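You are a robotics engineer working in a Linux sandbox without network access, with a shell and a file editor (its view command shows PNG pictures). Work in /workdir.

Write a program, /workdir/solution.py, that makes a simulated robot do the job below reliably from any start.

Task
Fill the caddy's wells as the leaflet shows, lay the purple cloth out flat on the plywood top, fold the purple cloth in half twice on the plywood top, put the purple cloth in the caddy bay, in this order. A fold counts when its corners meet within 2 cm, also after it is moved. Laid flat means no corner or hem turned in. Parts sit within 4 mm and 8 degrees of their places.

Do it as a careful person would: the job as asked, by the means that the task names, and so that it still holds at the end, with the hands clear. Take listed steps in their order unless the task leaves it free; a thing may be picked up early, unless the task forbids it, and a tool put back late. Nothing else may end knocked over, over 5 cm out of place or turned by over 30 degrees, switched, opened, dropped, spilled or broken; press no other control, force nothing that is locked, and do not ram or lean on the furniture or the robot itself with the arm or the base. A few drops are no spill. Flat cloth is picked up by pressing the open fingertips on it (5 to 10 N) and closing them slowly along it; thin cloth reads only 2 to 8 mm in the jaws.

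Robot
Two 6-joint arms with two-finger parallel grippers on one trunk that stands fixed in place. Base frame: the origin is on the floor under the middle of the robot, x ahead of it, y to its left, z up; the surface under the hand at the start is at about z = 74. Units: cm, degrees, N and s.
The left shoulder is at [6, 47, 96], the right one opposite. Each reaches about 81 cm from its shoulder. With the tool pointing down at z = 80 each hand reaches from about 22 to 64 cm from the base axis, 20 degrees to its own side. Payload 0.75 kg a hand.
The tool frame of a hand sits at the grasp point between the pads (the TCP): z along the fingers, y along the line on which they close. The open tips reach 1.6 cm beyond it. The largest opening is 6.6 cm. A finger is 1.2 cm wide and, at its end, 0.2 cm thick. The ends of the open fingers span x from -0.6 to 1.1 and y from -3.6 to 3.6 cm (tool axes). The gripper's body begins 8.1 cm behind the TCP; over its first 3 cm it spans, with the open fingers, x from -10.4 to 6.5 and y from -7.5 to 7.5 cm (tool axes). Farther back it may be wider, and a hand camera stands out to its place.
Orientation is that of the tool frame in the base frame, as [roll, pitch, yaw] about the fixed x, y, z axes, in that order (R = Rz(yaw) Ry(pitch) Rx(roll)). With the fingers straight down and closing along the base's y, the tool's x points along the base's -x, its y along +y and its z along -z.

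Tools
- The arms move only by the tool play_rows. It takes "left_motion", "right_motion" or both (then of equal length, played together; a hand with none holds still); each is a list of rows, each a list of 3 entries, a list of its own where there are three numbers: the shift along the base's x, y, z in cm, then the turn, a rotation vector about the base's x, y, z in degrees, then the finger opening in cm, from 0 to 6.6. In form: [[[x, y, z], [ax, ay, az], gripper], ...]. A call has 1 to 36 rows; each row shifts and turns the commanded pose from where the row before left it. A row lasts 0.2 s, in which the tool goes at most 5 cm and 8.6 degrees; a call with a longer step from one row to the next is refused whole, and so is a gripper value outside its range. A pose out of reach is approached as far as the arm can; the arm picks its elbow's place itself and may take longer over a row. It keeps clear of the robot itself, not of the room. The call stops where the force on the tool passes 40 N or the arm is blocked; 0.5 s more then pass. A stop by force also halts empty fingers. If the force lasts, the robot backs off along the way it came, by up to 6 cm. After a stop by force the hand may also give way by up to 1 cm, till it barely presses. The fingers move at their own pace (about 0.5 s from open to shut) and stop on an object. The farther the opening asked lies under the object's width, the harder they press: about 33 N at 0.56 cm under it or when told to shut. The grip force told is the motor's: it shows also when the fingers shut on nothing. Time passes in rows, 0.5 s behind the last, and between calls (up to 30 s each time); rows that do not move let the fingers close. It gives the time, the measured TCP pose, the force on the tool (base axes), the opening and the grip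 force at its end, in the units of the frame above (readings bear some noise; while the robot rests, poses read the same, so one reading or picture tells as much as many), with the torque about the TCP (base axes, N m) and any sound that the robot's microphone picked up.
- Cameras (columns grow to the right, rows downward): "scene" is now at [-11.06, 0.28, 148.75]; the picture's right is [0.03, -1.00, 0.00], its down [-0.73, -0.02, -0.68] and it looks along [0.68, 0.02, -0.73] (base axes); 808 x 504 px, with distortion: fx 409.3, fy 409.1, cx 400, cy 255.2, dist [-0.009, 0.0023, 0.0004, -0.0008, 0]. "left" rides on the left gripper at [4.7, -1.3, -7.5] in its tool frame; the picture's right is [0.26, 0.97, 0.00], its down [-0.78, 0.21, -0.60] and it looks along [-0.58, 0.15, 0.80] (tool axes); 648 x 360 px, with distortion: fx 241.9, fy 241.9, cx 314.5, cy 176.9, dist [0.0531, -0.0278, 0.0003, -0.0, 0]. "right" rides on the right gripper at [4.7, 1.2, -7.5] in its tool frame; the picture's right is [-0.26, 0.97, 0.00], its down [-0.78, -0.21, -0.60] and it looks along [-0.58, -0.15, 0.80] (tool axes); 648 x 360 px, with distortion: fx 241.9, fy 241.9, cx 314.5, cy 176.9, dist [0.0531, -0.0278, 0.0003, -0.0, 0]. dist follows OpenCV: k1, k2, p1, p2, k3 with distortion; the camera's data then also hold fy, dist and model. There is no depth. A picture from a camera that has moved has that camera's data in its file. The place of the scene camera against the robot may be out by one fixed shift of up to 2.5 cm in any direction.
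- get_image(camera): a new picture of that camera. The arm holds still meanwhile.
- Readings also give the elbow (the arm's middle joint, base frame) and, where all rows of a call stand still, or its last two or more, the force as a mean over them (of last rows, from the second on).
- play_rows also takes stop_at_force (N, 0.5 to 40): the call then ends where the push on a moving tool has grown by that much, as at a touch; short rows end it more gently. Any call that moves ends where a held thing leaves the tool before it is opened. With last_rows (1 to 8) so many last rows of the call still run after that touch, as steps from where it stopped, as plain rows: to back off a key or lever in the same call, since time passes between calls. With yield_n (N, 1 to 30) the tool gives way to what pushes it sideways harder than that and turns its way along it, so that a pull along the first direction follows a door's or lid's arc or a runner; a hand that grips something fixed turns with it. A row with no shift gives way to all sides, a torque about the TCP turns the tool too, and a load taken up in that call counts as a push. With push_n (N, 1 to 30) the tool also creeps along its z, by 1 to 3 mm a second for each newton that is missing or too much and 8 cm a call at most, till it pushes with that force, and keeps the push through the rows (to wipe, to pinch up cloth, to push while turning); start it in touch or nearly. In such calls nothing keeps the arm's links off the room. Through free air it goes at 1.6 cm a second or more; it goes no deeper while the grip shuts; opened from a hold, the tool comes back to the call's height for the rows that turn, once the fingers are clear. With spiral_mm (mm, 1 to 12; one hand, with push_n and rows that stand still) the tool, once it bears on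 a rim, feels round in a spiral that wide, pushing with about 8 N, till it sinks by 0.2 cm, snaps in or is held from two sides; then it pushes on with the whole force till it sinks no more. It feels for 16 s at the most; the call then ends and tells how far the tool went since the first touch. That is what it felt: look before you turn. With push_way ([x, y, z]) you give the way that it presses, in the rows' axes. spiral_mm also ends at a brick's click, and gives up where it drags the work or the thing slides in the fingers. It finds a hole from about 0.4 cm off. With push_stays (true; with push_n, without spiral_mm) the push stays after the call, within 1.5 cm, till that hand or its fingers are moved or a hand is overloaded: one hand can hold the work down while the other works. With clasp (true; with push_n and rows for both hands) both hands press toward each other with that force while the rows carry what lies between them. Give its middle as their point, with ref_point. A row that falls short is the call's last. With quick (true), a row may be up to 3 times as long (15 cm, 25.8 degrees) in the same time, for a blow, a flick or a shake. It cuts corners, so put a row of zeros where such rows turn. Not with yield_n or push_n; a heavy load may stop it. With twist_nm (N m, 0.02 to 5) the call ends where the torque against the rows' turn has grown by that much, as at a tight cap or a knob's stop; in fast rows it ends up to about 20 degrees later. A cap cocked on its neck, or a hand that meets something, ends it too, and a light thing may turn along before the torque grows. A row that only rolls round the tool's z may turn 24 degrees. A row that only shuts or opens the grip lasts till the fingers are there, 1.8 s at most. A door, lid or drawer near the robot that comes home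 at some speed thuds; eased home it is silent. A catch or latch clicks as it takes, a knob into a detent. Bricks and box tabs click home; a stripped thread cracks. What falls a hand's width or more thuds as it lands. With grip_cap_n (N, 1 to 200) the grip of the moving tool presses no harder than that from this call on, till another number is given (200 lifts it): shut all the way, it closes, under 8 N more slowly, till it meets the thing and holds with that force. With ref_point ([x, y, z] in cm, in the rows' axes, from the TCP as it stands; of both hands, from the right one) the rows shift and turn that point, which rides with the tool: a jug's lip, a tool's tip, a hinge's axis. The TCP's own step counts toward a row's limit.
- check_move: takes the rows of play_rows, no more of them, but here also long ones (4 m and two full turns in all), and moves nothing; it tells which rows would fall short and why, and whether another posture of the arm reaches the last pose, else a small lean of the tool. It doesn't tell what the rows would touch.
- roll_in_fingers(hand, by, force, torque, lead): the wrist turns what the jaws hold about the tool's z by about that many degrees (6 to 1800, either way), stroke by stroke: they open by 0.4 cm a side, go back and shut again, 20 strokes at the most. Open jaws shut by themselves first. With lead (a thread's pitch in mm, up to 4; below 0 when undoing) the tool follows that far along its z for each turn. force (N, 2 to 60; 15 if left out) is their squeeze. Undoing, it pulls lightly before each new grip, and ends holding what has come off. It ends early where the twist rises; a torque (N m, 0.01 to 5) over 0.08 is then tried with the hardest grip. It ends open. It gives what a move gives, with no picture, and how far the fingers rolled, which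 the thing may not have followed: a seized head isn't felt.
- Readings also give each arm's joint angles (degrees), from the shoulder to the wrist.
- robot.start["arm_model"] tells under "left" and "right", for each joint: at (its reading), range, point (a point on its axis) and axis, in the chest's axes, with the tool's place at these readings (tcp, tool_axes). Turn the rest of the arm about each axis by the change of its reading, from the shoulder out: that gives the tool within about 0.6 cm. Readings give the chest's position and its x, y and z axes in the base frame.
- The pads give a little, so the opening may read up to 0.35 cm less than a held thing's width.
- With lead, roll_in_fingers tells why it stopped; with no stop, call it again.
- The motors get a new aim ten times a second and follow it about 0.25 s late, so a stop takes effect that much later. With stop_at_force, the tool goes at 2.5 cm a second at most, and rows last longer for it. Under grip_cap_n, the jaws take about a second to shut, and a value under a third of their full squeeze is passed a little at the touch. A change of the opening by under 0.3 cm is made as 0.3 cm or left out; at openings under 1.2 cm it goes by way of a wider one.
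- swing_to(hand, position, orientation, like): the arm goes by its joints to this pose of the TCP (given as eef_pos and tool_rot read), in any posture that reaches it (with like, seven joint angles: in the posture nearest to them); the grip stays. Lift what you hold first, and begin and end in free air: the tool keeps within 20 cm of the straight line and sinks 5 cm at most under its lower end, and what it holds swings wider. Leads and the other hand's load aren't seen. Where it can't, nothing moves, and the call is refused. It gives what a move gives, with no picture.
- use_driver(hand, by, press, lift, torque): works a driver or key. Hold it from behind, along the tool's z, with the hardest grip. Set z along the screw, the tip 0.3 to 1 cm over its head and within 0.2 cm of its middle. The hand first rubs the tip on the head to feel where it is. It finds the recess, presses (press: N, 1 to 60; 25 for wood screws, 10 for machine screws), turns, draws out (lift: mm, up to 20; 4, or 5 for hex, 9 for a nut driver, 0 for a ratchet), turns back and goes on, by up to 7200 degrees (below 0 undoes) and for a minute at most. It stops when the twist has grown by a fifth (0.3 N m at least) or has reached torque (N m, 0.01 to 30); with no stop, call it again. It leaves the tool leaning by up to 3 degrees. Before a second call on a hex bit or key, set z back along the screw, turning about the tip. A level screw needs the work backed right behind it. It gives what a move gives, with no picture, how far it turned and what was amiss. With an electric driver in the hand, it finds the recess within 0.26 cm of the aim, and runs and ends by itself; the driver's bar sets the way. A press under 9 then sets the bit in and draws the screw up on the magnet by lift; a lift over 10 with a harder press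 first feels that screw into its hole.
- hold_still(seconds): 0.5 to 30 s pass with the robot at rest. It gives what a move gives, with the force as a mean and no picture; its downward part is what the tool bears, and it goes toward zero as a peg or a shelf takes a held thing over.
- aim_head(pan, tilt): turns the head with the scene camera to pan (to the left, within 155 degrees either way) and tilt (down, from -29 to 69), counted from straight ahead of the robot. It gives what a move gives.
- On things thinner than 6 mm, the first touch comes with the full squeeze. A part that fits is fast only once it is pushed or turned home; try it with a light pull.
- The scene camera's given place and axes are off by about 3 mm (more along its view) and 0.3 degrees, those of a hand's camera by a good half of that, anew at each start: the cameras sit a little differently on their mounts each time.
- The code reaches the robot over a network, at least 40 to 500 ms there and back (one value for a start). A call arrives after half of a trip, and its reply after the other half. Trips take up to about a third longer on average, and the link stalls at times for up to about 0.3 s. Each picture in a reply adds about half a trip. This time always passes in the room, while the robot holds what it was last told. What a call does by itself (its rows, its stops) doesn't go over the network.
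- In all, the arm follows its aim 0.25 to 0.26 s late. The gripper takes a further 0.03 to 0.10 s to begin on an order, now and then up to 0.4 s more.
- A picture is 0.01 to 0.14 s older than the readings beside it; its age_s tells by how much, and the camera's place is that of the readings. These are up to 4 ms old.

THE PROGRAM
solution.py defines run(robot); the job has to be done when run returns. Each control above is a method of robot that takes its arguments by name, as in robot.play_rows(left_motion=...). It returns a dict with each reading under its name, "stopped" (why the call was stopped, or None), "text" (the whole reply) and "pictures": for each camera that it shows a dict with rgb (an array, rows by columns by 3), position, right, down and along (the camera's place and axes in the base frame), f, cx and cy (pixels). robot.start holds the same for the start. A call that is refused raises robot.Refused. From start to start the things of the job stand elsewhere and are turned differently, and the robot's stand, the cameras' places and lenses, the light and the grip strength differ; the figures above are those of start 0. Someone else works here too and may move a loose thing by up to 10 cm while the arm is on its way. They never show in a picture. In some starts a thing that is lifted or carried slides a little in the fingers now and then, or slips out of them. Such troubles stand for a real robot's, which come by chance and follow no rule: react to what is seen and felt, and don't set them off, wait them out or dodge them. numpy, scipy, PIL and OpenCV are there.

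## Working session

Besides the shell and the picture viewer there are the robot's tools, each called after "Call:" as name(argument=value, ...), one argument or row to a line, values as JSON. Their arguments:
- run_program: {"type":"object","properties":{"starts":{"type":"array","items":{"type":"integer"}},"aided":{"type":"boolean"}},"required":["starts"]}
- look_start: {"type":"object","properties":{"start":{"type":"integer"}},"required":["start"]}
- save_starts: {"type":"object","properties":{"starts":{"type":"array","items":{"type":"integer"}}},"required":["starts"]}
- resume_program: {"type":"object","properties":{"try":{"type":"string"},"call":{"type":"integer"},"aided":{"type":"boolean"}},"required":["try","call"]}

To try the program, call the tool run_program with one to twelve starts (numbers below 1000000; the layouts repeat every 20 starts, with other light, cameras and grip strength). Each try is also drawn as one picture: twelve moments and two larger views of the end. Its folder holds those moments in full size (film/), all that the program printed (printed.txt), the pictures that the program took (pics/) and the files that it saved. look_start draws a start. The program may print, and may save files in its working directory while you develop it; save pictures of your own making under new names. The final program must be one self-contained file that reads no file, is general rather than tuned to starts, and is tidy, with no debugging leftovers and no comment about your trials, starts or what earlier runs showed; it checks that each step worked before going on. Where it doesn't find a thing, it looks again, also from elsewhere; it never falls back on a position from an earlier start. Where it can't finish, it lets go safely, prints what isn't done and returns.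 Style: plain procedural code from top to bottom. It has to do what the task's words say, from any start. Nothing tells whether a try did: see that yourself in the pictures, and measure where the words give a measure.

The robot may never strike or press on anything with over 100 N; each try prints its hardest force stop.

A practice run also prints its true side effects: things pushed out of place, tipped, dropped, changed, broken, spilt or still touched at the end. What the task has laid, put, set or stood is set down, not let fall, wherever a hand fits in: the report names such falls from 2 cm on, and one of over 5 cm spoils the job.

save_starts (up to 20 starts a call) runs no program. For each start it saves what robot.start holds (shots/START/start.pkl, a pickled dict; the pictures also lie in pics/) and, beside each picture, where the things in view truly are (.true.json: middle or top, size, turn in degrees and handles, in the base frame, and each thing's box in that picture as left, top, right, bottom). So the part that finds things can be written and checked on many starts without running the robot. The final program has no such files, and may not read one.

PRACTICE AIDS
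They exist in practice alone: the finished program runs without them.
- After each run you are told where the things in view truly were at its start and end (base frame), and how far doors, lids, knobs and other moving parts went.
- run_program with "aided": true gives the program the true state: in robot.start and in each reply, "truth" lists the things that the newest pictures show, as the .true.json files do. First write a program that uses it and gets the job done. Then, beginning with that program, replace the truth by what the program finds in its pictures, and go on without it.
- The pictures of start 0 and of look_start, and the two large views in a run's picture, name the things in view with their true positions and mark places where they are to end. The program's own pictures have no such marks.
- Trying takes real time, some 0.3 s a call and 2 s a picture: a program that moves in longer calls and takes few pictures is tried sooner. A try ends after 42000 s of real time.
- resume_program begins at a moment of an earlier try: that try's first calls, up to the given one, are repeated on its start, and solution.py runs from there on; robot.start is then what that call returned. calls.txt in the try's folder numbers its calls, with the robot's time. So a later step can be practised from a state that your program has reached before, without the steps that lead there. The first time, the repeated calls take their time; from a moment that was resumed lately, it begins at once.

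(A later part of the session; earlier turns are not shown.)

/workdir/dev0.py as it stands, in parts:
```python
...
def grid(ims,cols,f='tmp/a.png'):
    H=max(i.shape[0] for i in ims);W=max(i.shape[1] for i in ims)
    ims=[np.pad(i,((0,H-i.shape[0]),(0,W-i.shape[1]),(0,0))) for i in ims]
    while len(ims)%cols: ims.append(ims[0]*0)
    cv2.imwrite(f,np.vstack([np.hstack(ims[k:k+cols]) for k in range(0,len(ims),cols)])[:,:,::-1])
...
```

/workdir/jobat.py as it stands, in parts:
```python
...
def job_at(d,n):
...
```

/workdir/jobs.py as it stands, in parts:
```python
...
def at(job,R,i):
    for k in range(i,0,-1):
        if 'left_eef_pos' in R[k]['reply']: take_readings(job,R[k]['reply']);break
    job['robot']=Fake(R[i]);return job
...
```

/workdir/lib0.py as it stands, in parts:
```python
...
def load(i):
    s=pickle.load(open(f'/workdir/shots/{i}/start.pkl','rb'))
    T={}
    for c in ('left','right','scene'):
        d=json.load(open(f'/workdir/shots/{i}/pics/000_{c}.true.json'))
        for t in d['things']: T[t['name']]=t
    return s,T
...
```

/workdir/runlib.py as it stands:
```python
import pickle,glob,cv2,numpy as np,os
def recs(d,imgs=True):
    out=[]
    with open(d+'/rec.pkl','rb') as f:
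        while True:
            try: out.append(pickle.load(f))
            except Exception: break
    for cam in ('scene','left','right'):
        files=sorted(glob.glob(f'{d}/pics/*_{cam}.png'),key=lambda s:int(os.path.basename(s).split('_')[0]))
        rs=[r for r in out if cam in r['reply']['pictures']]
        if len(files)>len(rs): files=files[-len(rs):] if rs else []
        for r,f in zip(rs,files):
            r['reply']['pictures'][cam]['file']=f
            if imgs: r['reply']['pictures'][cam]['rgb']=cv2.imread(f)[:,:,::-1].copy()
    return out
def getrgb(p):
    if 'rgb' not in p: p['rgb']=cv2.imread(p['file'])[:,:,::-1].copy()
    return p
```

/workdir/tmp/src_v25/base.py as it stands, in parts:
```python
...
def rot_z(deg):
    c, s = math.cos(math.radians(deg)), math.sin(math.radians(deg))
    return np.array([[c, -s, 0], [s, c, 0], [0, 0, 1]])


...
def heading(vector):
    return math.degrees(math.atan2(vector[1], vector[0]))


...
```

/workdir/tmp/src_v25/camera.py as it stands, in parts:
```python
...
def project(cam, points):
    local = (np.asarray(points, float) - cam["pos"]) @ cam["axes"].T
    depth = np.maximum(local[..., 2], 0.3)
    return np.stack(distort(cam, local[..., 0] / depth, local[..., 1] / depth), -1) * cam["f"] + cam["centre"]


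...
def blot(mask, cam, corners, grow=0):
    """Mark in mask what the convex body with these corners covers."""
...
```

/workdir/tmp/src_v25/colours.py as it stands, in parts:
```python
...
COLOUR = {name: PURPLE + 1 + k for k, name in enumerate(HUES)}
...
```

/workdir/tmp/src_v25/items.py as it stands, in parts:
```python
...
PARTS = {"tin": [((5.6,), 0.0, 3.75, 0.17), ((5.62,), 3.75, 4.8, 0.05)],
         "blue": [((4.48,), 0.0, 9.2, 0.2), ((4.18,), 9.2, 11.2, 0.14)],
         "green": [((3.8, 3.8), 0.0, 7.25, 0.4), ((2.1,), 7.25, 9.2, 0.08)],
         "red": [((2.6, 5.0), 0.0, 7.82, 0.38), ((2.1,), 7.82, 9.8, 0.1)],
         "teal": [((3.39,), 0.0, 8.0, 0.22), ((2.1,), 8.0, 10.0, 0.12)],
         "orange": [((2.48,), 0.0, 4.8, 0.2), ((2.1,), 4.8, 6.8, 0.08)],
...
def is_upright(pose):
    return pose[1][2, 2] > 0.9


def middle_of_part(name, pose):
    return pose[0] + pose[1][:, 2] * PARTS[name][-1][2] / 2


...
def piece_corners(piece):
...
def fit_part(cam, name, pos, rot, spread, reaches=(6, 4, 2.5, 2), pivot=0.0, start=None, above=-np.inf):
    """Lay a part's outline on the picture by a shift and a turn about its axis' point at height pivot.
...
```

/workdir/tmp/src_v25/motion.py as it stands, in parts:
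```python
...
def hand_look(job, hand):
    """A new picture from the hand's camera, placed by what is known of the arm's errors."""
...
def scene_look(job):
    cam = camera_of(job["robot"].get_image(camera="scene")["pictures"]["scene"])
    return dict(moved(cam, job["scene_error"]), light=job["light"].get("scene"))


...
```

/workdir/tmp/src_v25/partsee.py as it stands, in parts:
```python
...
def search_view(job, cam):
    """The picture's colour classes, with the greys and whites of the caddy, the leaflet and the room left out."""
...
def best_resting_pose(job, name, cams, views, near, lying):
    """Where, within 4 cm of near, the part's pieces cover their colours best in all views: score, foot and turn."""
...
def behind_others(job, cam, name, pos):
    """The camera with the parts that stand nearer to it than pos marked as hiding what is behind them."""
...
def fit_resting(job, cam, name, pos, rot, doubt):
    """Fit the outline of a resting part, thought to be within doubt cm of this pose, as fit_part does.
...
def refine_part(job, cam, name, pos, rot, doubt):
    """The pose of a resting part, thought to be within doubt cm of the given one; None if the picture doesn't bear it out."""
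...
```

```bash
cd /workdir && cat src/items.py src/partsee.py; cat jobs.py
```

```text
# --------------------------------------------------------------- the parts

# Each part is a stack of pieces: (diameter or two side lengths, foot, top, radius of the edges).
PARTS = {"tin": [((5.6,), 0.0, 3.75, 0.17), ((5.62,), 3.75, 4.8, 0.05)],
         "blue": [((4.48,), 0.0, 9.2, 0.2), ((4.18,), 9.2, 11.2, 0.14)],
         "green": [((3.8, 3.8), 0.0, 7.25, 0.4), ((2.1,), 7.25, 9.2, 0.08)],
         "red": [((2.6, 5.0), 0.0, 7.82, 0.38), ((2.1,), 7.82, 9.8, 0.1)],
         "teal": [((3.39,), 0.0, 8.0, 0.22), ((2.1,), 8.0, 10.0, 0.12)],
         "orange": [((2.48,), 0.0, 4.8, 0.2), ((2.1,), 4.8, 6.8, 0.08)],
         "white": [((4.2, 2.2), 0.0, 5.8, 0.33)]}


def is_upright(pose):
    return pose[1][2, 2] > 0.9


def middle_of_part(name, pose):
    return pose[0] + pose[1][:, 2] * PARTS[name][-1][2] / 2


def piece_distance(piece, local):
    """Signed distance from points, in the part's own axes, to one piece of it."""
    size, foot, top, _ = piece
    rise = np.abs(local[..., 2] - (foot + top) / 2) - (top - foot) / 2
    if len(size) == 1:
        gaps = np.stack([np.hypot(local[..., 0], local[..., 1]) - size[0] / 2, rise], -1)
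    else:
        gaps = np.stack([np.abs(local[..., 0]) - size[0] / 2, np.abs(local[..., 1]) - size[1] / 2, rise], -1)
    return np.linalg.norm(np.maximum(gaps, 0), axis=-1) + np.minimum(gaps.max(-1), 0)


def piece_corners(piece):
    size, foot, top, _ = piece
    if len(size) == 1:
        ring = [direction(turn) * size[0] / 2 for turn in range(0, 360, 20)]
    else:
        ring = [(a * size[0] / 2, b * size[1] / 2) for a in (-1, 1) for b in (-1, 1)]
    return np.array([at_height(point, z) for point in ring for z in (foot, top)])


def piece_outline(piece, eye, step):
    """The outline of one piece, and its top rim if that is sharp, as seen from eye, with outward normals."""
    size, foot, top, radius = piece
    core = np.array(size) - 2 * radius
    low, high = foot + radius, top - radius
    found = []
    for z, way in ((low, -1), (high, 1)):
        rim = rim_edges((0, 0), core, z, step)
        side_seen = np.sum((eye - rim[:, :3]) * rim[:, 6:9], 1) > 0
        rim[:, 8] = way
        found.append(rim[side_seen != (way * (eye[2] - z) > 0)])
    if radius < 0.06 and eye[2] > high:
        found.append(rim[side_seen] * [1, 1, 1, 1, 1, 1, 1, 1, -1])
    if len(size) == 1:
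        spread = math.degrees(math.acos(min(1.0, core[0] / 2 / max(math.hypot(eye[0], eye[1]), 1e-6))))
        posts = [direction(heading(eye) + side * spread) * core[0] / 2 for side in (-1, 1) if spread > 0]
    else:
        posts = [np.array([a, b]) * core / 2 for a in (-1, 1) for b in (-1, 1)
                 if (a * eye[0] > core[0] / 2) != (b * eye[1] > core[1] / 2)]
    found += [line_edges(at_height(post, low), at_height(post, high), at_height(unit(post), 0), step) for post in posts]
    edges = np.vstack(found)
    normal = np.cross(edges[:, 3:6], eye - edges[:, :3])
    normal *= (np.sign(np.sum(normal * edges[:, 6:9], 1)) / np.linalg.norm(normal, axis=1))[:, None]
    return np.hstack([edges[:, :3] + radius * normal, edges[:, 3:6], normal])


def part_outline(name, pos, rot, eye, step=0.25):
    """The visible outlines of a part's pieces, in the base frame."""
    eye = rot.T @ (eye - pos)
    pieces = PARTS[name]
    found = []
    for piece in pieces:
        edges = piece_outline(piece, eye, step)
        way = eye - edges[:, :3]
        way /= np.linalg.norm(way, axis=1, keepdims=True)
        sight = edges[:, None, :3] + way[:, None] * np.arange(0.1, 9, 0.3)[:, None]
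        for other in pieces:
            if other is not piece:
                keep = piece_distance(other, sight).min(1) > -0.02
                edges, sight = edges[keep], sight[keep]
        found.append(edges)
    edges = np.vstack(found).reshape(-1, 3, 3) @ rot.T
    edges[:, 0] += pos
    return edges.reshape(-1, 9)


def blot_part(mask, cam, name, pos, rot, grow=0):
    for piece in PARTS[name]:
        blot(mask, cam, pos + piece_corners(piece) @ rot.T, grow)


def fit_part(cam, name, pos, rot, spread, reaches=(6, 4, 2.5, 2), pivot=0.0, start=None, above=-np.inf):
    """Lay a part's outline on the picture by a shift and a turn about its axis' point at height pivot.

    Outline points below the height above are left out. Gives its pose, the number of outline points that agree and their share."""
    colours = cv2.GaussianBlur(cam["rgb"].astype(np.float32), (0, 0), 0.6)
    prior = np.diag(1 / np.asarray(spread, float) ** 2)

    def placed(c):
        new_rot = rot_vec(c[3:]) @ rot
        return pos + c[:3] + (rot - new_rot)[:, 2] * pivot, new_rot

    change = np.zeros(6) if start is None else np.array(start, float)
    for reach in reaches:
        now_pos, now_rot = placed(change)
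        edges = part_outline(name, now_pos, now_rot, cam["pos"])
        pixels, normals = edge_pixels(cam, edges)
        use = visible(cam, pixels) & (edges[:, 2] > above) & ((edges[:, :3] - cam["pos"]) @ cam["axes"][2] > 1.5)
        if use.sum() < 12:
            return pos, rot, 0, 0.0
        steps, values = profiles(colours, pixels[use], normals[use], reach)
        offset, height = best_peak(steps, np.linalg.norm(values[:, 4:] - values[:, :-4], axis=2))
        contrast = height / (np.linalg.norm(values, axis=2).mean(1) + 20)
        weights = np.clip((contrast - 0.04) / 0.15, 0, 1) * 0.5
        local = (edges[use, :3] - now_pos) @ now_rot

        def pixels_of(c):
            trial_pos, trial_rot = placed(c)
            return project(cam, trial_pos + local @ trial_rot.T)

        change, _, miss = solve_edges(pixels_of, change, pixels[use] + normals[use] * offset[:, None],
                                      normals[use], weights, prior, np.zeros(6), 0.5 * reach)
    agree = (np.abs(miss) < 1.0) & (contrast > 0.08)
    fit_part.last = (edges[use], pixels[use] + normals[use] * offset[:, None], normals[use], weights, miss)  # DEV
    return *placed(change), int(agree.sum()), float(agree.mean())


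# -------------------------------------------------------- seeing the parts

SEARCH_ORDER = ("blue", "red", "teal", "green", "orange", "tin", "white")
SEARCH_CELL, SEARCH_LAYERS = 0.5, np.arange(0.5, 11.2, 1.0)


def part_symmetry(name):
    """The least turn about its axis that leaves the part's shape as it is; 0 for a round one."""
    size = PARTS[name][0][0]
    return 0 if len(size) == 1 else 90 if size[0] == size[1] else 180


def resting_poses(name, lying, step=15, period=None):
    """The ways a part can stand or lie: the offset of its foot from the spot under its middle, and its turn."""
    size, length = PARTS[name][0][0], PARTS[name][-1][2]
    if not lying:
        return [(np.zeros(3), rot_z(yaw)) for yaw in range(0, max(part_symmetry(name), 1), step)]
    rolls = [(0, size[0]), (90, size[-1])][:1 + (part_symmetry(name) == 180)]
    return [(at_height(-direction(yaw) * length / 2, thickness / 2), rot_z(yaw) @ rot_y(90) @ rot_z(roll))
            for roll, thickness in rolls for yaw in range(0, period or 180 * len(PARTS[name]), step)]


def own_colour(name):
    return np.arange(PURPLE + 1 + len(HUES)) == COLOUR.get(name, PALE)


def class_merits(name, piece):
    """How much a pixel of each class speaks for this piece of the part."""
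    merits = np.full(PURPLE + 1 + len(HUES), 0.4, np.float32)
    merits[[WOOD, PURPLE]] = 0.15 if name in ("green", "orange") else 0.0, 0.0
    if name == "white" or (piece == 1 and name != "blue"):
        merits[[DARK, GREY, PALE]] = 0.3, 0.9 if name == "tin" else 0.7, 1.0
    else:
        merits[[DARK, GREY, PALE, COLOUR[name]]] = 0.75 if name in ("blue", "teal") else 0.4, 0.7, 0.7, 1.0
    return merits


def search_view(job, cam):
    """The picture's colour classes, with the greys and whites of the caddy, the leaflet and the room left out."""
    classes = colour_classes(cam)
    rows, cols = classes.shape
    points = on_plane(cam, lattice(np.arange(1.5, rows, 4), np.arange(1.5, cols, 4))[:, ::-1], job["table"])
    off = inside_top(job, points) < 0
    for share in (0.0, 0.08, 0.16, 0.24):
        off |= leaflet_distance(job, points + share * (cam["pos"] - points)) < 0.5
    off = cv2.resize(off.reshape(len(np.arange(1.5, rows, 4)), -1) * np.uint8(1), (cols, rows), interpolation=cv2.INTER_NEAREST)
    classes[(off > 0) & np.isin(classes, (DARK, GREY, PALE))] = UNSEEN
    classes[caddy_mask(job, cam) & np.isin(classes, (DARK, GREY))] = WOOD
    return classes


def class_volumes(job, cams, views, xs, ys):
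    """The class that each picture shows at each point over this part of the top; -1 where the point is not in it."""
    points = lattice(job["table"] + SEARCH_LAYERS, xs, ys)[:, [1, 2, 0]]
    volumes = []
    for cam, classes in zip(cams, views):
        pixels = project(cam, points)
        seen = visible(cam, pixels) & ((points - cam["pos"]) @ cam["axes"][2] > 3)
        u, v = np.where(seen[:, None], pixels, 0).round().astype(int).T
        volumes.append(np.where(seen, classes[v, u].astype(int), -1))
    return np.reshape(volumes, (len(cams), len(SEARCH_LAYERS), len(xs), len(ys)))


def merit_field(volumes, merits, unknown):
    return ((np.r_[merits, 0][volumes].sum(0) + 0.3 * unknown) / (np.sum(volumes >= 0, 0) + 0.3)).astype(np.float32)


def mean_within(field, solid):
    """The field's mean inside a solid, for each place of the solid on the top."""
    return sum(cv2.matchTemplate(layer, kernel, cv2.TM_CCORR) for layer, kernel in zip(field, solid) if kernel.any()) / solid.sum()


def best_resting_pose(job, name, cams, views, near, lying):
    """Where, within 4 cm of near, the part's pieces cover their colours best in all views: score, foot and turn."""
    span = np.arange(-6, 6.1, SEARCH_CELL) if lying else np.arange(-3, 3.1, SEARCH_CELL)
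    xs, ys = near[:2, None] + np.arange(-4 + span[0], 4.1 + span[-1], SEARCH_CELL)
    volumes = class_volumes(job, cams, views, xs, ys)
    fields = [merit_field(volumes, class_merits(name, k), 0.4) for k in range(len(PARTS[name]))]
    own = merit_field(volumes, own_colour(name), 0)
    voxels = lattice(SEARCH_LAYERS, span, span)[:, [1, 2, 0]].reshape(len(SEARCH_LAYERS), len(span), len(span), 3)
    best = (-np.inf,)
    for offset, rot in resting_poses(name, lying):
        solids = [np.clip(0.5 - piece_distance(piece, (voxels - offset) @ rot) / SEARCH_CELL, 0, 1).astype(np.float32)
                  for piece in PARTS[name]]
        score = np.average([mean_within(*pair) for pair in zip(fields, solids)], 0, (3, 1)[:len(solids)])
        score += 0.3 * np.minimum(mean_within(own, solids[0]) / (0.08 if name == "tin" else 0.16), 1)
        i, j = ndimage.center_of_mass(largest_patch(score > score.max() - 0.01))
        if score.max() > best[0]:
            best = (float(score.max()), at_height(near[:2] - 4 + SEARCH_CELL * np.array([i, j]), job["table"]) + offset, rot)
    return best


def likely_spots(job, name, volumes, xs, ys):
    """The spots over which most of the part's own colour is seen, with their share of the best one's."""
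    field = merit_field(volumes, own_colour(name), 0) ** 2
    evidence = cv2.GaussianBlur(field[SEARCH_LAYERS < max(5, PARTS[name][0][2])].mean(0), (0, 0), 1.5)
    spots = lattice(xs, ys, [job["table"] + 1])
    evidence *= ((inside_top(job, spots) > -2) & (clearance(job, spots, name) > -2)).reshape(evidence.shape)
    peaks = np.argwhere((evidence == ndimage.maximum_filter(evidence, 7)) & (evidence > max(0.3 * evidence.max(), 2e-4)))
    return sorted(((evidence[i, j] / evidence.max(), (xs[i], ys[j])) for i, j in peaks), reverse=True)[:3]


def ground_at(job, pos):
    local = caddy_local(job, at_height(pos, job["table"] + 1.0))
    return job["table"] + (BAY_FLOOR if bay_distance(local) < 0 else CADDY_HEIGHT * np.all(np.abs(local[:2]) < CADDY_HALF))


def colour_shares(classes, cam, name, pos, rot):
    """How much of the part's visible outline is filled with its own colour, and how much with anything but wood."""
    mask = np.zeros_like(classes)
    blot_part(mask, cam, name, pos, rot)
    classes = classes[(cv2.erode(mask, np.ones((3, 3))) > 0) & (classes != UNSEEN)]
    if len(classes) < 25:
        return 0.0, 0.0
    return float(np.mean(np.isin(classes, COLOUR.get(name, (GREY, PALE))))), float(np.mean(classes != WOOD))


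def coarse_shift(cam, classes, name, pos, rot, doubt, turnable):
    """The shift on the top and the turn, within doubt, at which the part's outline meets the most edges."""
    image = np.dstack([np.log(cv2.GaussianBlur(cam["rgb"].astype(np.float32), (0, 0), 1.0) + 15),
                       cv2.GaussianBlur((classes == WOOD) * np.float32(1), (0, 0), 1.0)])
    steps = np.linspace(-doubt, doubt, 2 * int(doubt / 0.16) + 1)
    shifts = lattice(steps, steps, [0])
    middle = middle_of_part(name, (pos, rot))
    best = (-np.inf, np.zeros(6))
    for turn in np.arange(-3, 4) * min(10.0, 7 * doubt) if turnable else (0,):
        edges = part_outline(name, middle + rot_z(turn) @ (pos - middle), rot_z(turn) @ rot, cam["pos"], 0.35)
        normals = edge_pixels(cam, edges)[1]
        pixels = project(cam, edges[:, :3] + shifts[:, None])
        step = sample(image, pixels + 2 * normals) - sample(image, pixels - 2 * normals)
        merit = np.minimum(np.linalg.norm(step[..., :3], axis=2) / 0.4, 1) + step[..., 3]
        score = np.mean(np.where(visible(cam, pixels), merit, 0.4), 1)
        if score.max() > best[0]:
            best = (score.max(), np.r_[shifts[np.argmax(score)], 0, 0, turn])
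    return best[1]


def behind_others(job, cam, name, pos):
    """The camera with the parts that stand nearer to it than pos marked as hiding what is behind them."""
    hidden = cam["hidden"].copy() if "hidden" in cam else np.zeros(cam["rgb"].shape[:2], np.uint8)
    for other, (other_pos, other_rot) in part_poses(job, name).items():
        if np.linalg.norm((other_pos - cam["pos"])[:2]) < np.linalg.norm((pos - cam["pos"])[:2]):
            blot_part(hidden, cam, other, other_pos, other_rot, 2)
    return dict(cam, hidden=hidden)


def fit_resting(job, cam, name, pos, rot, doubt):
    """Fit the outline of a resting part, thought to be within doubt cm of this pose, as fit_part does.

    A low view doesn't tell how a standing part is turned. In much doubt, a fallen one is tried on either side, level and propped up."""
    classes, middle, fallen = colour_classes(cam), middle_of_part(name, (pos, rot)), not is_upright((pos, rot))
    turnable = fallen or (part_symmetry(name) > 0 and unit(cam["pos"] - pos - PARTS[name][0][2] * UP)[2] > 0.47)
    half, turns, fits = PARTS[name][-1][2] / 2, [rot], []
    if fallen and doubt > 2:
        axis, rise = unit(np.cross(rot[:, 2], UP)), math.degrees(math.asin(rot[2, 2]))
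        turns = [rot_vec(axis * (pitch - rise)) @ rot @ rot_z(roll) for pitch in (0, 14, 28, 42, -14, -28)
                 for roll in (0, 90)[:1 + (part_symmetry(name) == 180)]]
    for turn in turns:
        lowest = min(np.min(piece_corners(piece) @ turn[2]) for piece in PARTS[name])
        foot = at_height(middle - turn[:, 2] * half, ground_at(job, middle) - lowest)
        spread = [doubt, doubt, *((0.3, 4, 4) if fallen and abs(turn[2, 2]) > 0.05 else (0.15, 0.3, 0.3)), 20 if turnable else 1e-3]
        fits.append(fit_part(cam, name, foot, turn, spread, (4, 3, 2, 2), half, coarse_shift(cam, classes, name, foot, turn, doubt, turnable)))
    note("fits", name, [(fit[2], round(fit[3], 2), round(float(fit[1][2, 2]), 2)) for fit in fits])
    return max(fits, key=lambda fit: fit[3] + 0.12 * (abs(fit[1][2, 2]) < 0.05))


def refine_part(job, cam, name, pos, rot, doubt):
    """The pose of a resting part, thought to be within doubt cm of the given one; None if the picture doesn't bear it out."""
    cam = behind_others(job, cam, name, pos)
    pos, rot, count, share = fit_resting(job, cam, name, pos, rot, doubt)
    own, filled = colour_shares(colour_classes(cam), cam, name, pos, rot)
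    note("refine", name, pos, heading(rot[:, 0]), count, share, own, filled)
    coloured = own > 0.55 if name == "white" else own > 0.04 or (share > 0.7 and name in ("tin", "orange"))
    plain = share > 0.75 and own > 0.15
    return (pos, rot) if count >= 25 and share > 0.48 and (filled > 0.55 or plain) and coloured else None


def recognise_part(job, name, cams, close):
    """The pose, standing or lying, whose outline fits both close pictures best."""
    near, found = middle_of_part(name, job["loose"][name]), []
    views = [search_view(job, cam) for cam in cams + close]
    for lying in (False, True):
        start = best_resting_pose(job, name, cams + close, views, near, lying)[1:]
        for first, second in (close, close[::-1]):
            pos, rot, shares = *start, []
            for cam, doubt in ((first, 2.2), (second, 0.7), (first, 0.3)):
                pos, rot, _, share = fit_resting(job, behind_others(job, cam, name, pos), name, pos, rot, doubt)
                shares.append(share)
            found.append((sum(shares[1:]) + 0.15 * (abs(rot[2, 2]) < 0.05 or not lying), (pos, rot)))
    note("recognised", name, [(round(score, 2), part_error(job, name, *pose), round(float(pose[1][2, 2]), 2)) for score, pose in found])
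    return max(found, key=lambda choice: choice[0])[1]


def search_parts(job, cams, names):
    """Find these parts anew, anywhere on the top, from several pictures at once."""
    xs, ys = (np.arange(low, high, 1.0) for low, high in zip(job["top"].min(0) - 2, job["top"].max(0) + 2))
    views = [search_view(job, cam) for cam in cams]
    for name in names:
        job["loose"].pop(name, None)
        job["seated"].discard(name)
    for name in [name for name in SEARCH_ORDER if name in names]:
        for cam, classes in zip(cams, views):
            known = np.zeros_like(classes)
            for other, pose in part_poses(job).items():
                blot_part(known, cam, other, *pose, 1)
            classes[(known > 0) & np.isin(classes, (DARK, GREY, PALE))] = UNSEEN
        best = (0.72, None)
        for share, spot in likely_spots(job, name, class_volumes(job, cams, views, xs, ys), xs, ys):
            for lying in (False, True):
                score, *pose = best_resting_pose(job, name, cams, views, np.array(spot), lying)
                note("search", name, share, lying, score, pose[0])
                best = max(best, (score + 0.15 * share - 0.06 * lying, tuple(pose)), key=lambda found: found[0])
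        if best[1]:
            job["loose"][name] = best[1]
# cached calibrated jobs of runs; look(d, rec) -> job with a fake robot that returns that record
from dev0 import *
import os,re,ast,jobat
def job_of(d):
    f='/workdir/tmp/job_%s.pkl'%d
    if not os.path.exists(f):
        L=open('/workdir/runs/%s/log.txt'%d).read().split('\n')
        n=[int(l[1:].split()[0]) for l in L if '] SEE' in l][0]
        job,truth,call=jobat.job_at(d,n-1);pickle.dump(job,open(f,'wb'))
    return pickle.load(open(f,'rb'))
class Fake:
    def __init__(s,r): s.r=r
    def get_image(s,camera):
        getrgb(s.r['reply']['pictures'][camera]);return s.r['reply']
def at(job,R,i):
    for k in range(i,0,-1):
        if 'left_eef_pos' in R[k]['reply']: take_readings(job,R[k]['reply']);break
    job['robot']=Fake(R[i]);return job
def arr(l): return np.array(ast.literal_eval(re.search(r'\[\[.*\]\]',l).group(0)))
def logof(d): return open('/workdir/runs/%s/log.txt'%d).read().split('\n')
def recno(l): return int(l[1:].split()[0])
```

```bash
cd /workdir && for d in runs/070_start* runs/044_start* runs/045_start*; do n=$(grep -n "\] SEE" $d/log.txt | head -1 | cut -d: -f1); echo $d $(head -${n:-9999} $d/log.txt | grep -E "held thing left|\] approached" | awk '{if ($4=="approached") last=$5; else printf "slip:%s@%s ", last,$2}'); done | grep slip; cat dev0.py | head -60; cat jobat.py | head -50
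```

```text
runs/070_start242 slip:red@265
runs/070_start243 slip:green@129
runs/070_start245 slip:tin@71 slip:tin@106
runs/044_start145 slip:red@191
runs/044_start148 slip:red@182
import time,types,sys,lib0,pickle
from runlib import *
for _f in open('/workdir/src/ORDER').read().split(): exec(compile(open(f'/workdir/src/{_f}.py').read(),_f+'.py','exec'))
np.set_printoptions(precision=2,suppress=True,linewidth=200)
def note(*a): pass
def grid(ims,cols,f='tmp/a.png'):
    H=max(i.shape[0] for i in ims);W=max(i.shape[1] for i in ims)
    ims=[np.pad(i,((0,H-i.shape[0]),(0,W-i.shape[1]),(0,0))) for i in ims]
    while len(ims)%cols: ims.append(ims[0]*0)
    cv2.imwrite(f,np.vstack([np.hstack(ims[k:k+cols]) for k in range(0,len(ims),cols)])[:,:,::-1])
def cloth_tile(cam,t,label,size=260,half=24,shift=0):
    o=outline_of(cam,74.3)
    if o is None: return np.zeros((size,size,3),np.uint8)
    c=(o.max(0)+o.min(0))/2;cell=2*half/size
    im=top_view(cam,cam['rgb'],(c[0]-half,c[0]+half-cell/2),(c[1]-half,c[1]+half-cell/2),74.3,cell)[0][::-1,::-1].copy()
    im=np.clip(im*(150/max(np.percentile(im.mean(2),80),1)),0,255).astype(np.uint8)
    px=lambda p:tuple(int(round(v)) for v in (size-1-(p[1]-c[1]+half)/cell,size-1-(p[0]-c[0]+half)/cell))
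    for p in o[::4]: cv2.circle(im,px(p),0,(255,255,255),-1)
    for k in tips_of(o):
        cv2.line(im,px(k['xy']),px(k['xy']+direction(k['inward'])*2),(255,0,0),1);cv2.putText(im,'%d'%k['angle'],px(k['xy']-direction(k['inward'])*2+[-.5,1.5]),0,.33,(0,0,0),1)
    if t:
        for j,p in enumerate(np.array(t['own_corners'])+shift): cv2.circle(im,px(p),3,(0,255,0),1)
    cv2.putText(im,'%s %.2f/%s'%(label,area_of(o)/784,t['lies_open'] if t else ''),(3,12),0,.42,(255,255,0),1)
    return im
def cloth_of(r):
    t=[t for t in r['reply'].get('truth',[]) if t['name']=='purple cloth'];return t[0] if t else None
def square_tile(cam,t,label,size=260,half=26):
    o=outline_of(cam,74.3)
    im=cloth_tile(cam,t,label,size,half)
    if o is None: return im
    c=(o.max(0)+o.min(0))/2;cell=2*half/size
    px=lambda p:tuple(int(round(v)) for v in (size-1-(p[1]-c[1]+half)/cell,size-1-(p[0]-c[0]+half)/cell))
    m,yaw,sc=fit_square(o)
    cv2.polylines(im,[np.array([px(p) for p in box_corners(m,yaw,(28,28))])],True,(0,255,255),1)
    G=gaps_of(o,m,yaw)
    cv2.putText(im,'%.0f %s'%(sc,[round(g['depth'],1) for g in G[:4]]),(3,size-5),0,.42,(0,0,0),1)
    return im
# jobat.py run:recindex ... -> tmp/res.py with the job as it was after that record; prints the call number to resume from
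import sys,os,pickle,base64,numpy as np,traceback
from runlib import *
class Stop(BaseException): pass
def job_at(d,n):
    R=recs('/workdir/runs/'+d,False);G={}
    exec(compile(open('/workdir/runs/%s/solution.py'%d).read(),'s.py','exec'),G)
    def give(r):
        for p in r['reply']['pictures'].values():
            if 'file' in p: getrgb(p)
        return r['reply']
    class Rb:
        class Refused(Exception): pass
        k=0
        def __getattr__(s,name):
            def call(**a):
                s.k+=1
                if s.k>n: raise Stop()
                assert R[s.k]['name']==name,(s.k,name,R[s.k]['name'])
                return give(R[s.k])
            return call
    rb=Rb();rb.start=give(R[0]);here=os.getcwd();os.chdir('/tmp')
    if os.path.exists('log.txt'): os.remove('log.txt')
    found={}
    def tracer(frame,event,arg):
        if event=='return' and frame.f_code.co_name in('new_job','resumed'): found['job']=arg
    sys.setprofile(tracer)
    try: G['run'](rb)
    except Stop: pass
    finally: sys.setprofile(None);os.chdir(here)
    job=found['job'];truth=job.pop('robot').truth
    calls=len(open('/workdir/runs/%s/calls.txt'%d).read().strip().split('\n'))
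    return job,truth,calls-(len(R)-1)+n
if __name__=='__main__':
    out={}
    for a in sys.argv[1:]:
        d,n=a.split(':');job,truth,call=job_at(d,int(n))
        out[job['time']]=job;print(d,'resume at call',call,job['time'],truth['purple cloth']['own_corners'])
    open('tmp/res.py','w').write('''
import base64 as _b64
_JOBS = %r


def resumed(robot):
    jobs = _pickle.loads(_b64.b64decode(_JOBS))
    job = jobs[min(jobs, key=lambda k: abs(robot.start['t'] - k))]
    job['robot'] = robot
    return job
'''%base64.b64encode(pickle.dumps(out)).decode())
```

```bash
cd /workdir && cat > t140.py <<'E'
from jobs import *
d='070_start245'
f='/workdir/tmp/job_%s_75.pkl'%d
if not os.path.exists(f):
    job,truth,call=jobat.job_at(d,74);pickle.dump((job,truth),open(f,'wb'))
job,truth=pickle.load(open(f,'rb'))
R=recs('runs/'+d,False)
print(truth['wax tin'],job['loose']['tin'])
ims=[]
for i in (71,73,75,292,294):
    at(job,R,i);cam=hand_look(job,'right')
    pos,rot=job['loose']['tin']
    p,r,count,share=fit_resting(job,behind_others(job,cam,'tin',pos),'tin',pos,rot,1.8)
    edges,found,normals,w,miss=fit_part.last
    c=project(cam,middle_of_part('tin',(p,r))[None])[0]
    k=3;x0,y0=int(max(c[0]-70,0)),int(max(c[1]-60,0))
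    im=cv2.resize(cam['rgb'][y0:y0+120,x0:x0+140],None,fx=k,fy=k,interpolation=cv2.INTER_CUBIC);raw=im.copy()
    for q,m,ww in zip(project(cam,edges[:,:3]),miss,w): cv2.circle(im,tuple(int(v) for v in (q-[x0,y0]+.5)*k),1,(0,255,0) if abs(m)<1 and ww>.133 else (255,0,0),-1)
    print(i,count,share,p,heading(r[:,2]))
    ims+= [raw,im]
grid(ims[::2][:3]+ims[1::2][:3]+ims[6:],3)
E
python3 t140.py
```

```text
{'name': 'wax tin', 'centre': [53.2, -20.2, 76.8], 'size': [5.7, 5.7, 4.8], 'yaw': 79.0, 'tilt': 89, 'foot_top_z': [72.8, 80.8]} (array([ 52.57, -17.95,  76.72]), array([[ 0.  ,  0.99, -0.17],
       [ 0.  , -0.17, -0.99],
       [-1.  ,  0.  , -0.  ]]))
71 54 0.4090909090909091 [ 52.65 -17.61  76.76] -100.89230108691598
73 73 0.4397590361445783 [ 52.57 -17.96  76.74] -99.59136382003082
75 68 0.4146341463414634 [ 52.49 -18.16  76.71] -101.16623477872335
292 62 0.45588235294117646 [ 53.13 -17.57  76.84] -105.10919236164098
294 53 0.36054421768707484 [ 52.74 -18.08  76.82] -100.10427832629475
```

View /workdir/tmp/a.png

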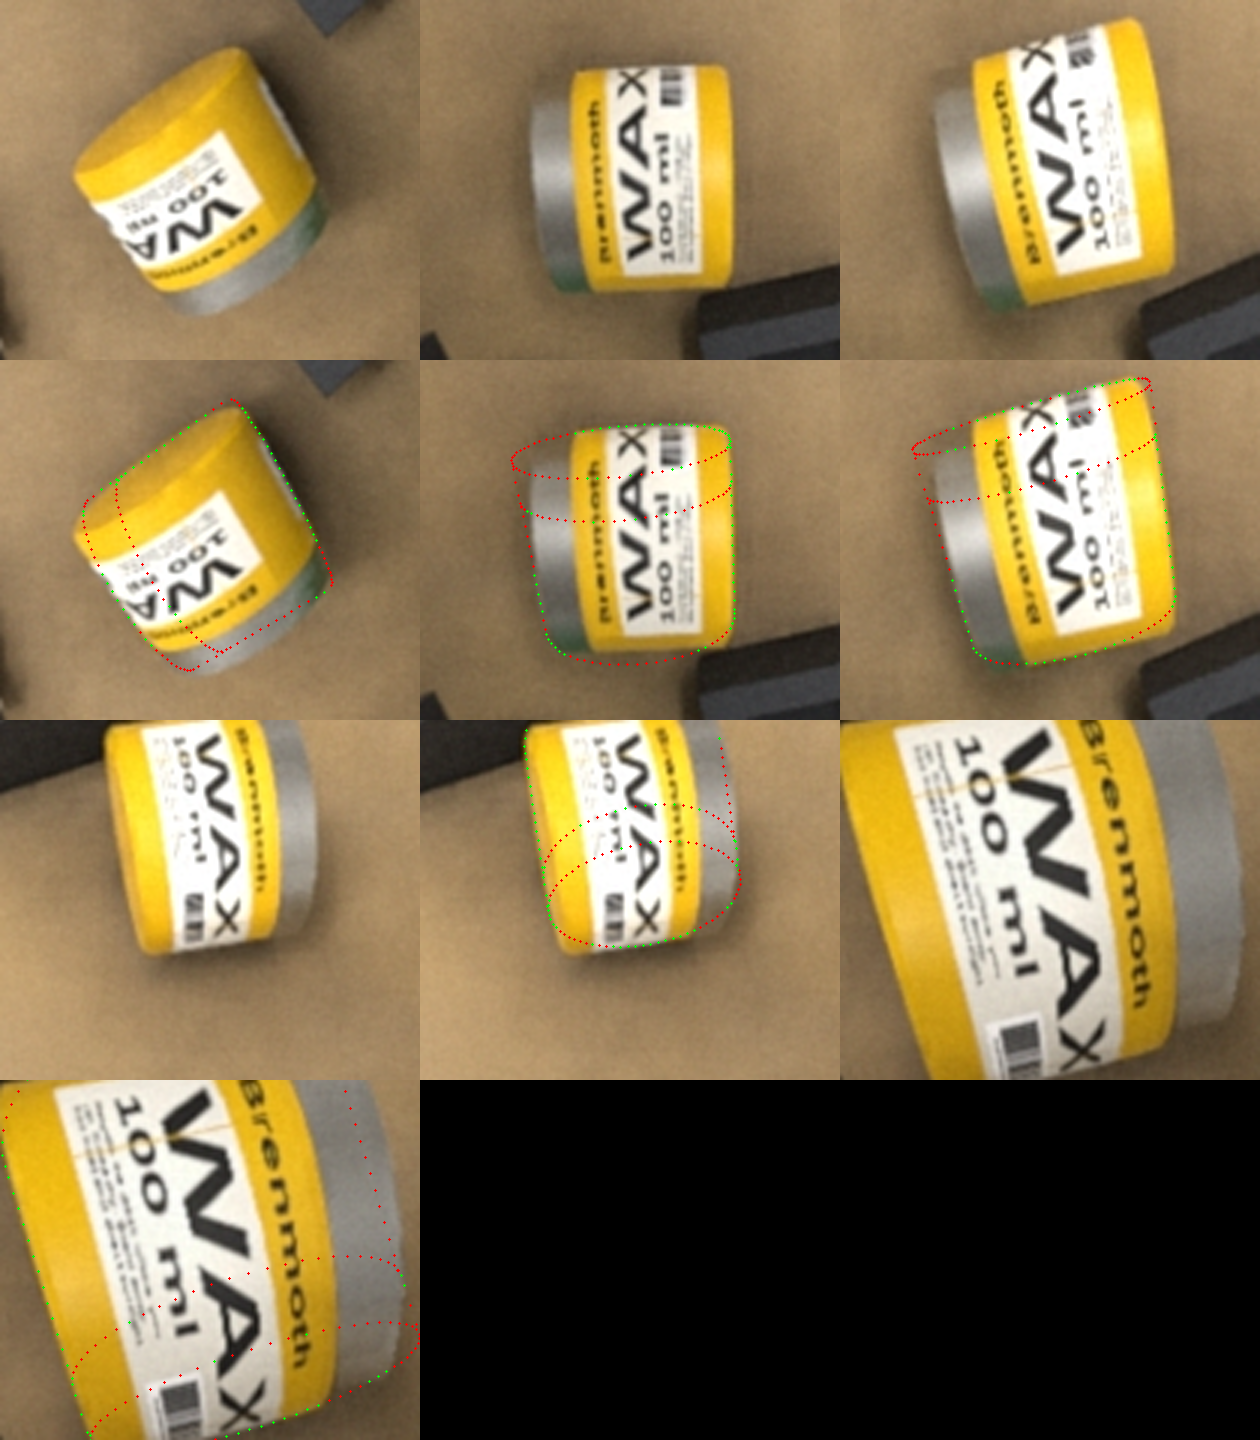

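```bash
cd /workdir && python3 - <<'E'
p='src/partsee.py';s=open(p).read()
old=s[s.index('def recognise_part'):s.index('def search_parts')]
new='''def colour_on_lid(cam, classes, name, pos, rot):
    """How much of the body's colour shows where the part's lid would be at this pose."""
    body, lid = np.zeros_like(classes), np.zeros_like(classes)
    for mask, piece in zip((body, lid), PARTS[name]):
        blot(mask, cam, pos + piece_corners(piece) @ rot.T, 0)
    return np.sum(classes[lid > body] == COLOUR[name]) / (np.sum(lid > body) + 10)


def recognise_part(job, name, cams, close):
    """The pose, standing or lying, whose outline fits both close pictures best. The squat tin is tried lying in all directions."""
    near, found = middle_of_part(name, job["loose"][name]), []
    views = [search_view(job, cam) for cam in cams + close]
    starts = [best_resting_pose(job, name, cams + close, views, near, lying)[1:] for lying in (False, True)]
    if name == "tin":
        middle = middle_of_part(name, starts[1])
        starts += [(middle + rot_z(turn) @ (starts[1][0] - middle), rot_z(turn) @ starts[1][1]) for turn in range(45, 360, 45)]
    for start, (first, second) in itertools.product(starts, (close, close[::-1])):
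        pos, rot, shares = *start, []
        for cam, doubt in ((first, 2.2), (second, 0.7), (first, 0.3)):
            pos, rot, _, share = fit_resting(job, behind_others(job, cam, name, pos), name, pos, rot, doubt)
            shares.append(share)
        misplaced = sum(colour_on_lid(*view, name, pos, rot) for view in zip(close, views[-2:])) if name == "tin" else 0
        found.append((sum(shares[1:]) + 0.15 * (abs(rot[2, 2]) < 0.05 or is_upright(start)) - 0.5 * misplaced, (pos, rot)))
    note("recognised", name, [(round(score, 2), part_error(job, name, *pose), round(float(pose[1][2, 2]), 2), round(heading(pose[1][:, 2]))) for score, pose in found])
    return max(found, key=lambda choice: choice[0])[1]


'''
open(p,'w').write(s.replace(old,new))
E
grep -n "^def blot" -A10 src/camera.py; cat > t141.py <<'E'
from jobs import *
import time
d='070_start245'
job,truth=pickle.load(open('/workdir/tmp/job_%s_75.pkl'%d,'rb'))
R=recs('runs/'+d,False)
def part_error(*a): return ''
def note(*a):
    if a[0] in('recognised','refine'): print(a)
import dev0
dev0.note=note;dev0.part_error=part_error
def pic(i):
    at(job,R,i)
    return scene_look(job) if 'scene' in R[i]['reply']['pictures'] else hand_look(job,'right')
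print([(i,list(R[i]['reply']['pictures'])) for i in list(range(40,76))+list(range(294,308)) if R[i]['name']=='get_image'])
for cams,close,tests in (((62,64,65),(71,73),(75,)),((297,299,300),(302,304),(292,294,306))):
    t=time.time();pose=recognise_part(job,'tin',[pic(i) for i in cams],[pic(i) for i in close]);print(time.time()-t,pose[0],heading(pose[1][:,2]))
    for i in tests: refine_part(job,pic(i),'tin',*pose,1.8)
job['loose']['tin']=(np.array([26.,-32,74]),np.eye(3))
pose=recognise_part(job,'tin',[pic(i) for i in (43,45,46)],[pic(i) for i in (48,50)]);print(pose)
E
python3 t141.py
```

```text
70:def blot(mask, cam, corners, grow=0):
71-    """Mark in mask what the convex body with these corners covers."""
72-    corners = np.asarray(corners, float)
73-    depth = (corners - cam["pos"]) @ cam["axes"][2]
74-    if depth.max() < 0.3:
75-        return
76-    hull = cv2.convexHull(np.clip(project(cam, corners), -3000, 3000).round().astype(np.int32))
77-    cv2.fillConvexPoly(mask, hull, 1)
78-    if grow:
79-        cv2.polylines(mask, [hull], True, 1, 2 * grow)
80-
[(43, ['right']), (45, ['right']), (46, ['scene']), (48, ['right']), (50, ['right']), (52, ['right']), (55, ['right']), (62, ['right']), (64, ['right']), (65, ['scene']), (67, ['right']), (69, ['right']), (71, ['right']), (73, ['right']), (75, ['right']), (294, ['right']), (297, ['right']), (299, ['right']), (300, ['scene']), (302, ['right']), (304, ['right']), (306, ['right'])]
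('recognised', 'tin', [(np.float64(0.44), '', 1.0, 44), (np.float64(0.57), '', 1.0, 15), (np.float64(0.61), '', -0.0, -101), (np.float64(0.68), '', -0.0, -100), (np.float64(1.86), '', -0.0, -12), (np.float64(1.79), '', -0.0, -12), (np.float64(1.86), '', -0.0, -12), (np.float64(1.79), '', -0.0, -12), (np.float64(0.54), '', -0.0, 79), (np.float64(0.64), '', -0.0, 75), (np.float64(0.53), '', -0.0, 79), (np.float64(0.66), '', -0.0, 74), (np.float64(0.52), '', 0.0, 168), (np.float64(0.51), '', -0.0, 169), (np.float64(0.52), '', 0.0, 168), (np.float64(0.55), '', -0.0, 169), (np.float64(0.61), '', -0.0, -101), (np.float64(0.68), '', -0.0, -100)])
10.39418077468872 [ 49.73 -19.7   76.98] -11.878841048757584
('refine', 'tin', array([ 49.59, -19.77,  76.95]), 168.21754919978324, 105, 0.8203125, 0.36191762322754895, 0.912390276839973)
('recognised', 'tin', [(np.float64(0.49), '', 1.0, 57), (np.float64(0.56), '', 1.0, 16), (np.float64(0.56), '', 0.0, -101), (np.float64(0.52), '', 0.0, -101), (np.float64(1.81), '', -0.0, -12), (np.float64(1.76), '', 0.0, -12), (np.float64(1.8), '', -0.0, -12), (np.float64(1.75), '', 0.0, -12), (np.float64(0.55), '', -0.0, 79), (np.float64(0.72), '', -0.0, 80), (np.float64(0.55), '', -0.0, 79), (np.float64(0.72), '', -0.0, 80), (np.float64(0.57), '', -0.0, 168), (np.float64(0.53), '', -0.0, 168), (np.float64(0.58), '', -0.0, 168), (np.float64(0.54), '', -0.0, 168), (np.float64(0.56), '', 0.0, -101), (np.float64(0.52), '', 0.0, -102)])
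10.671212196350098 [ 49.73 -19.68  76.99] -12.09758651389996
('refine', 'tin', array([ 49.8 , -19.92,  76.88]), 169.04363231114834, 90, 0.8823529411764706, 0.37008381689232756, 0.9136041263700838)
('refine', 'tin', array([ 49.69, -19.88,  76.96]), 168.11862163940498, 79, 0.6638655462184874, 0.3623434948285248, 0.9392351660315732)
('refine', 'tin', array([ 49.79, -19.87,  76.93]), 168.48903205139334, 90, 0.8411214953271028, 0.3666958041958042, 0.9040646853146853)
('recognised', 'tin', [(np.float64(1.71), '', 1.0, 174), (np.float64(1.71), '', 1.0, -128), (np.float64(0.41), '', 0.64, 88), (np.float64(0.66), '', -0.0, 77), (np.float64(0.7), '', 0.81, 127), (np.float64(0.59), '', -0.46, 103), (np.float64(0.77), '', 0.83, 145), (np.float64(0.68), '', -0.0, 117), (np.float64(0.71), '', 0.73, 154), (np.float64(0.55), '', 0.71, -156), (np.float64(0.54), '', -0.6, -167), (np.float64(0.8), '', 0.76, -105), (np.float64(0.61), '', -0.41, -62), (np.float64(0.8), '', 0.76, -106), (np.float64(0.58), '', -0.43, -53), (np.float64(0.77), '', 0.71, -102), (np.float64(0.63), '', -0.37, -14), (np.float64(0.58), '', -0.0, 23)])
(array([ 26.03, -32.02,  74.18]), array([[ 1.,  0., -0.],
       [ 0.,  1.,  0.],
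       [ 0., -0.,  1.]]))
```

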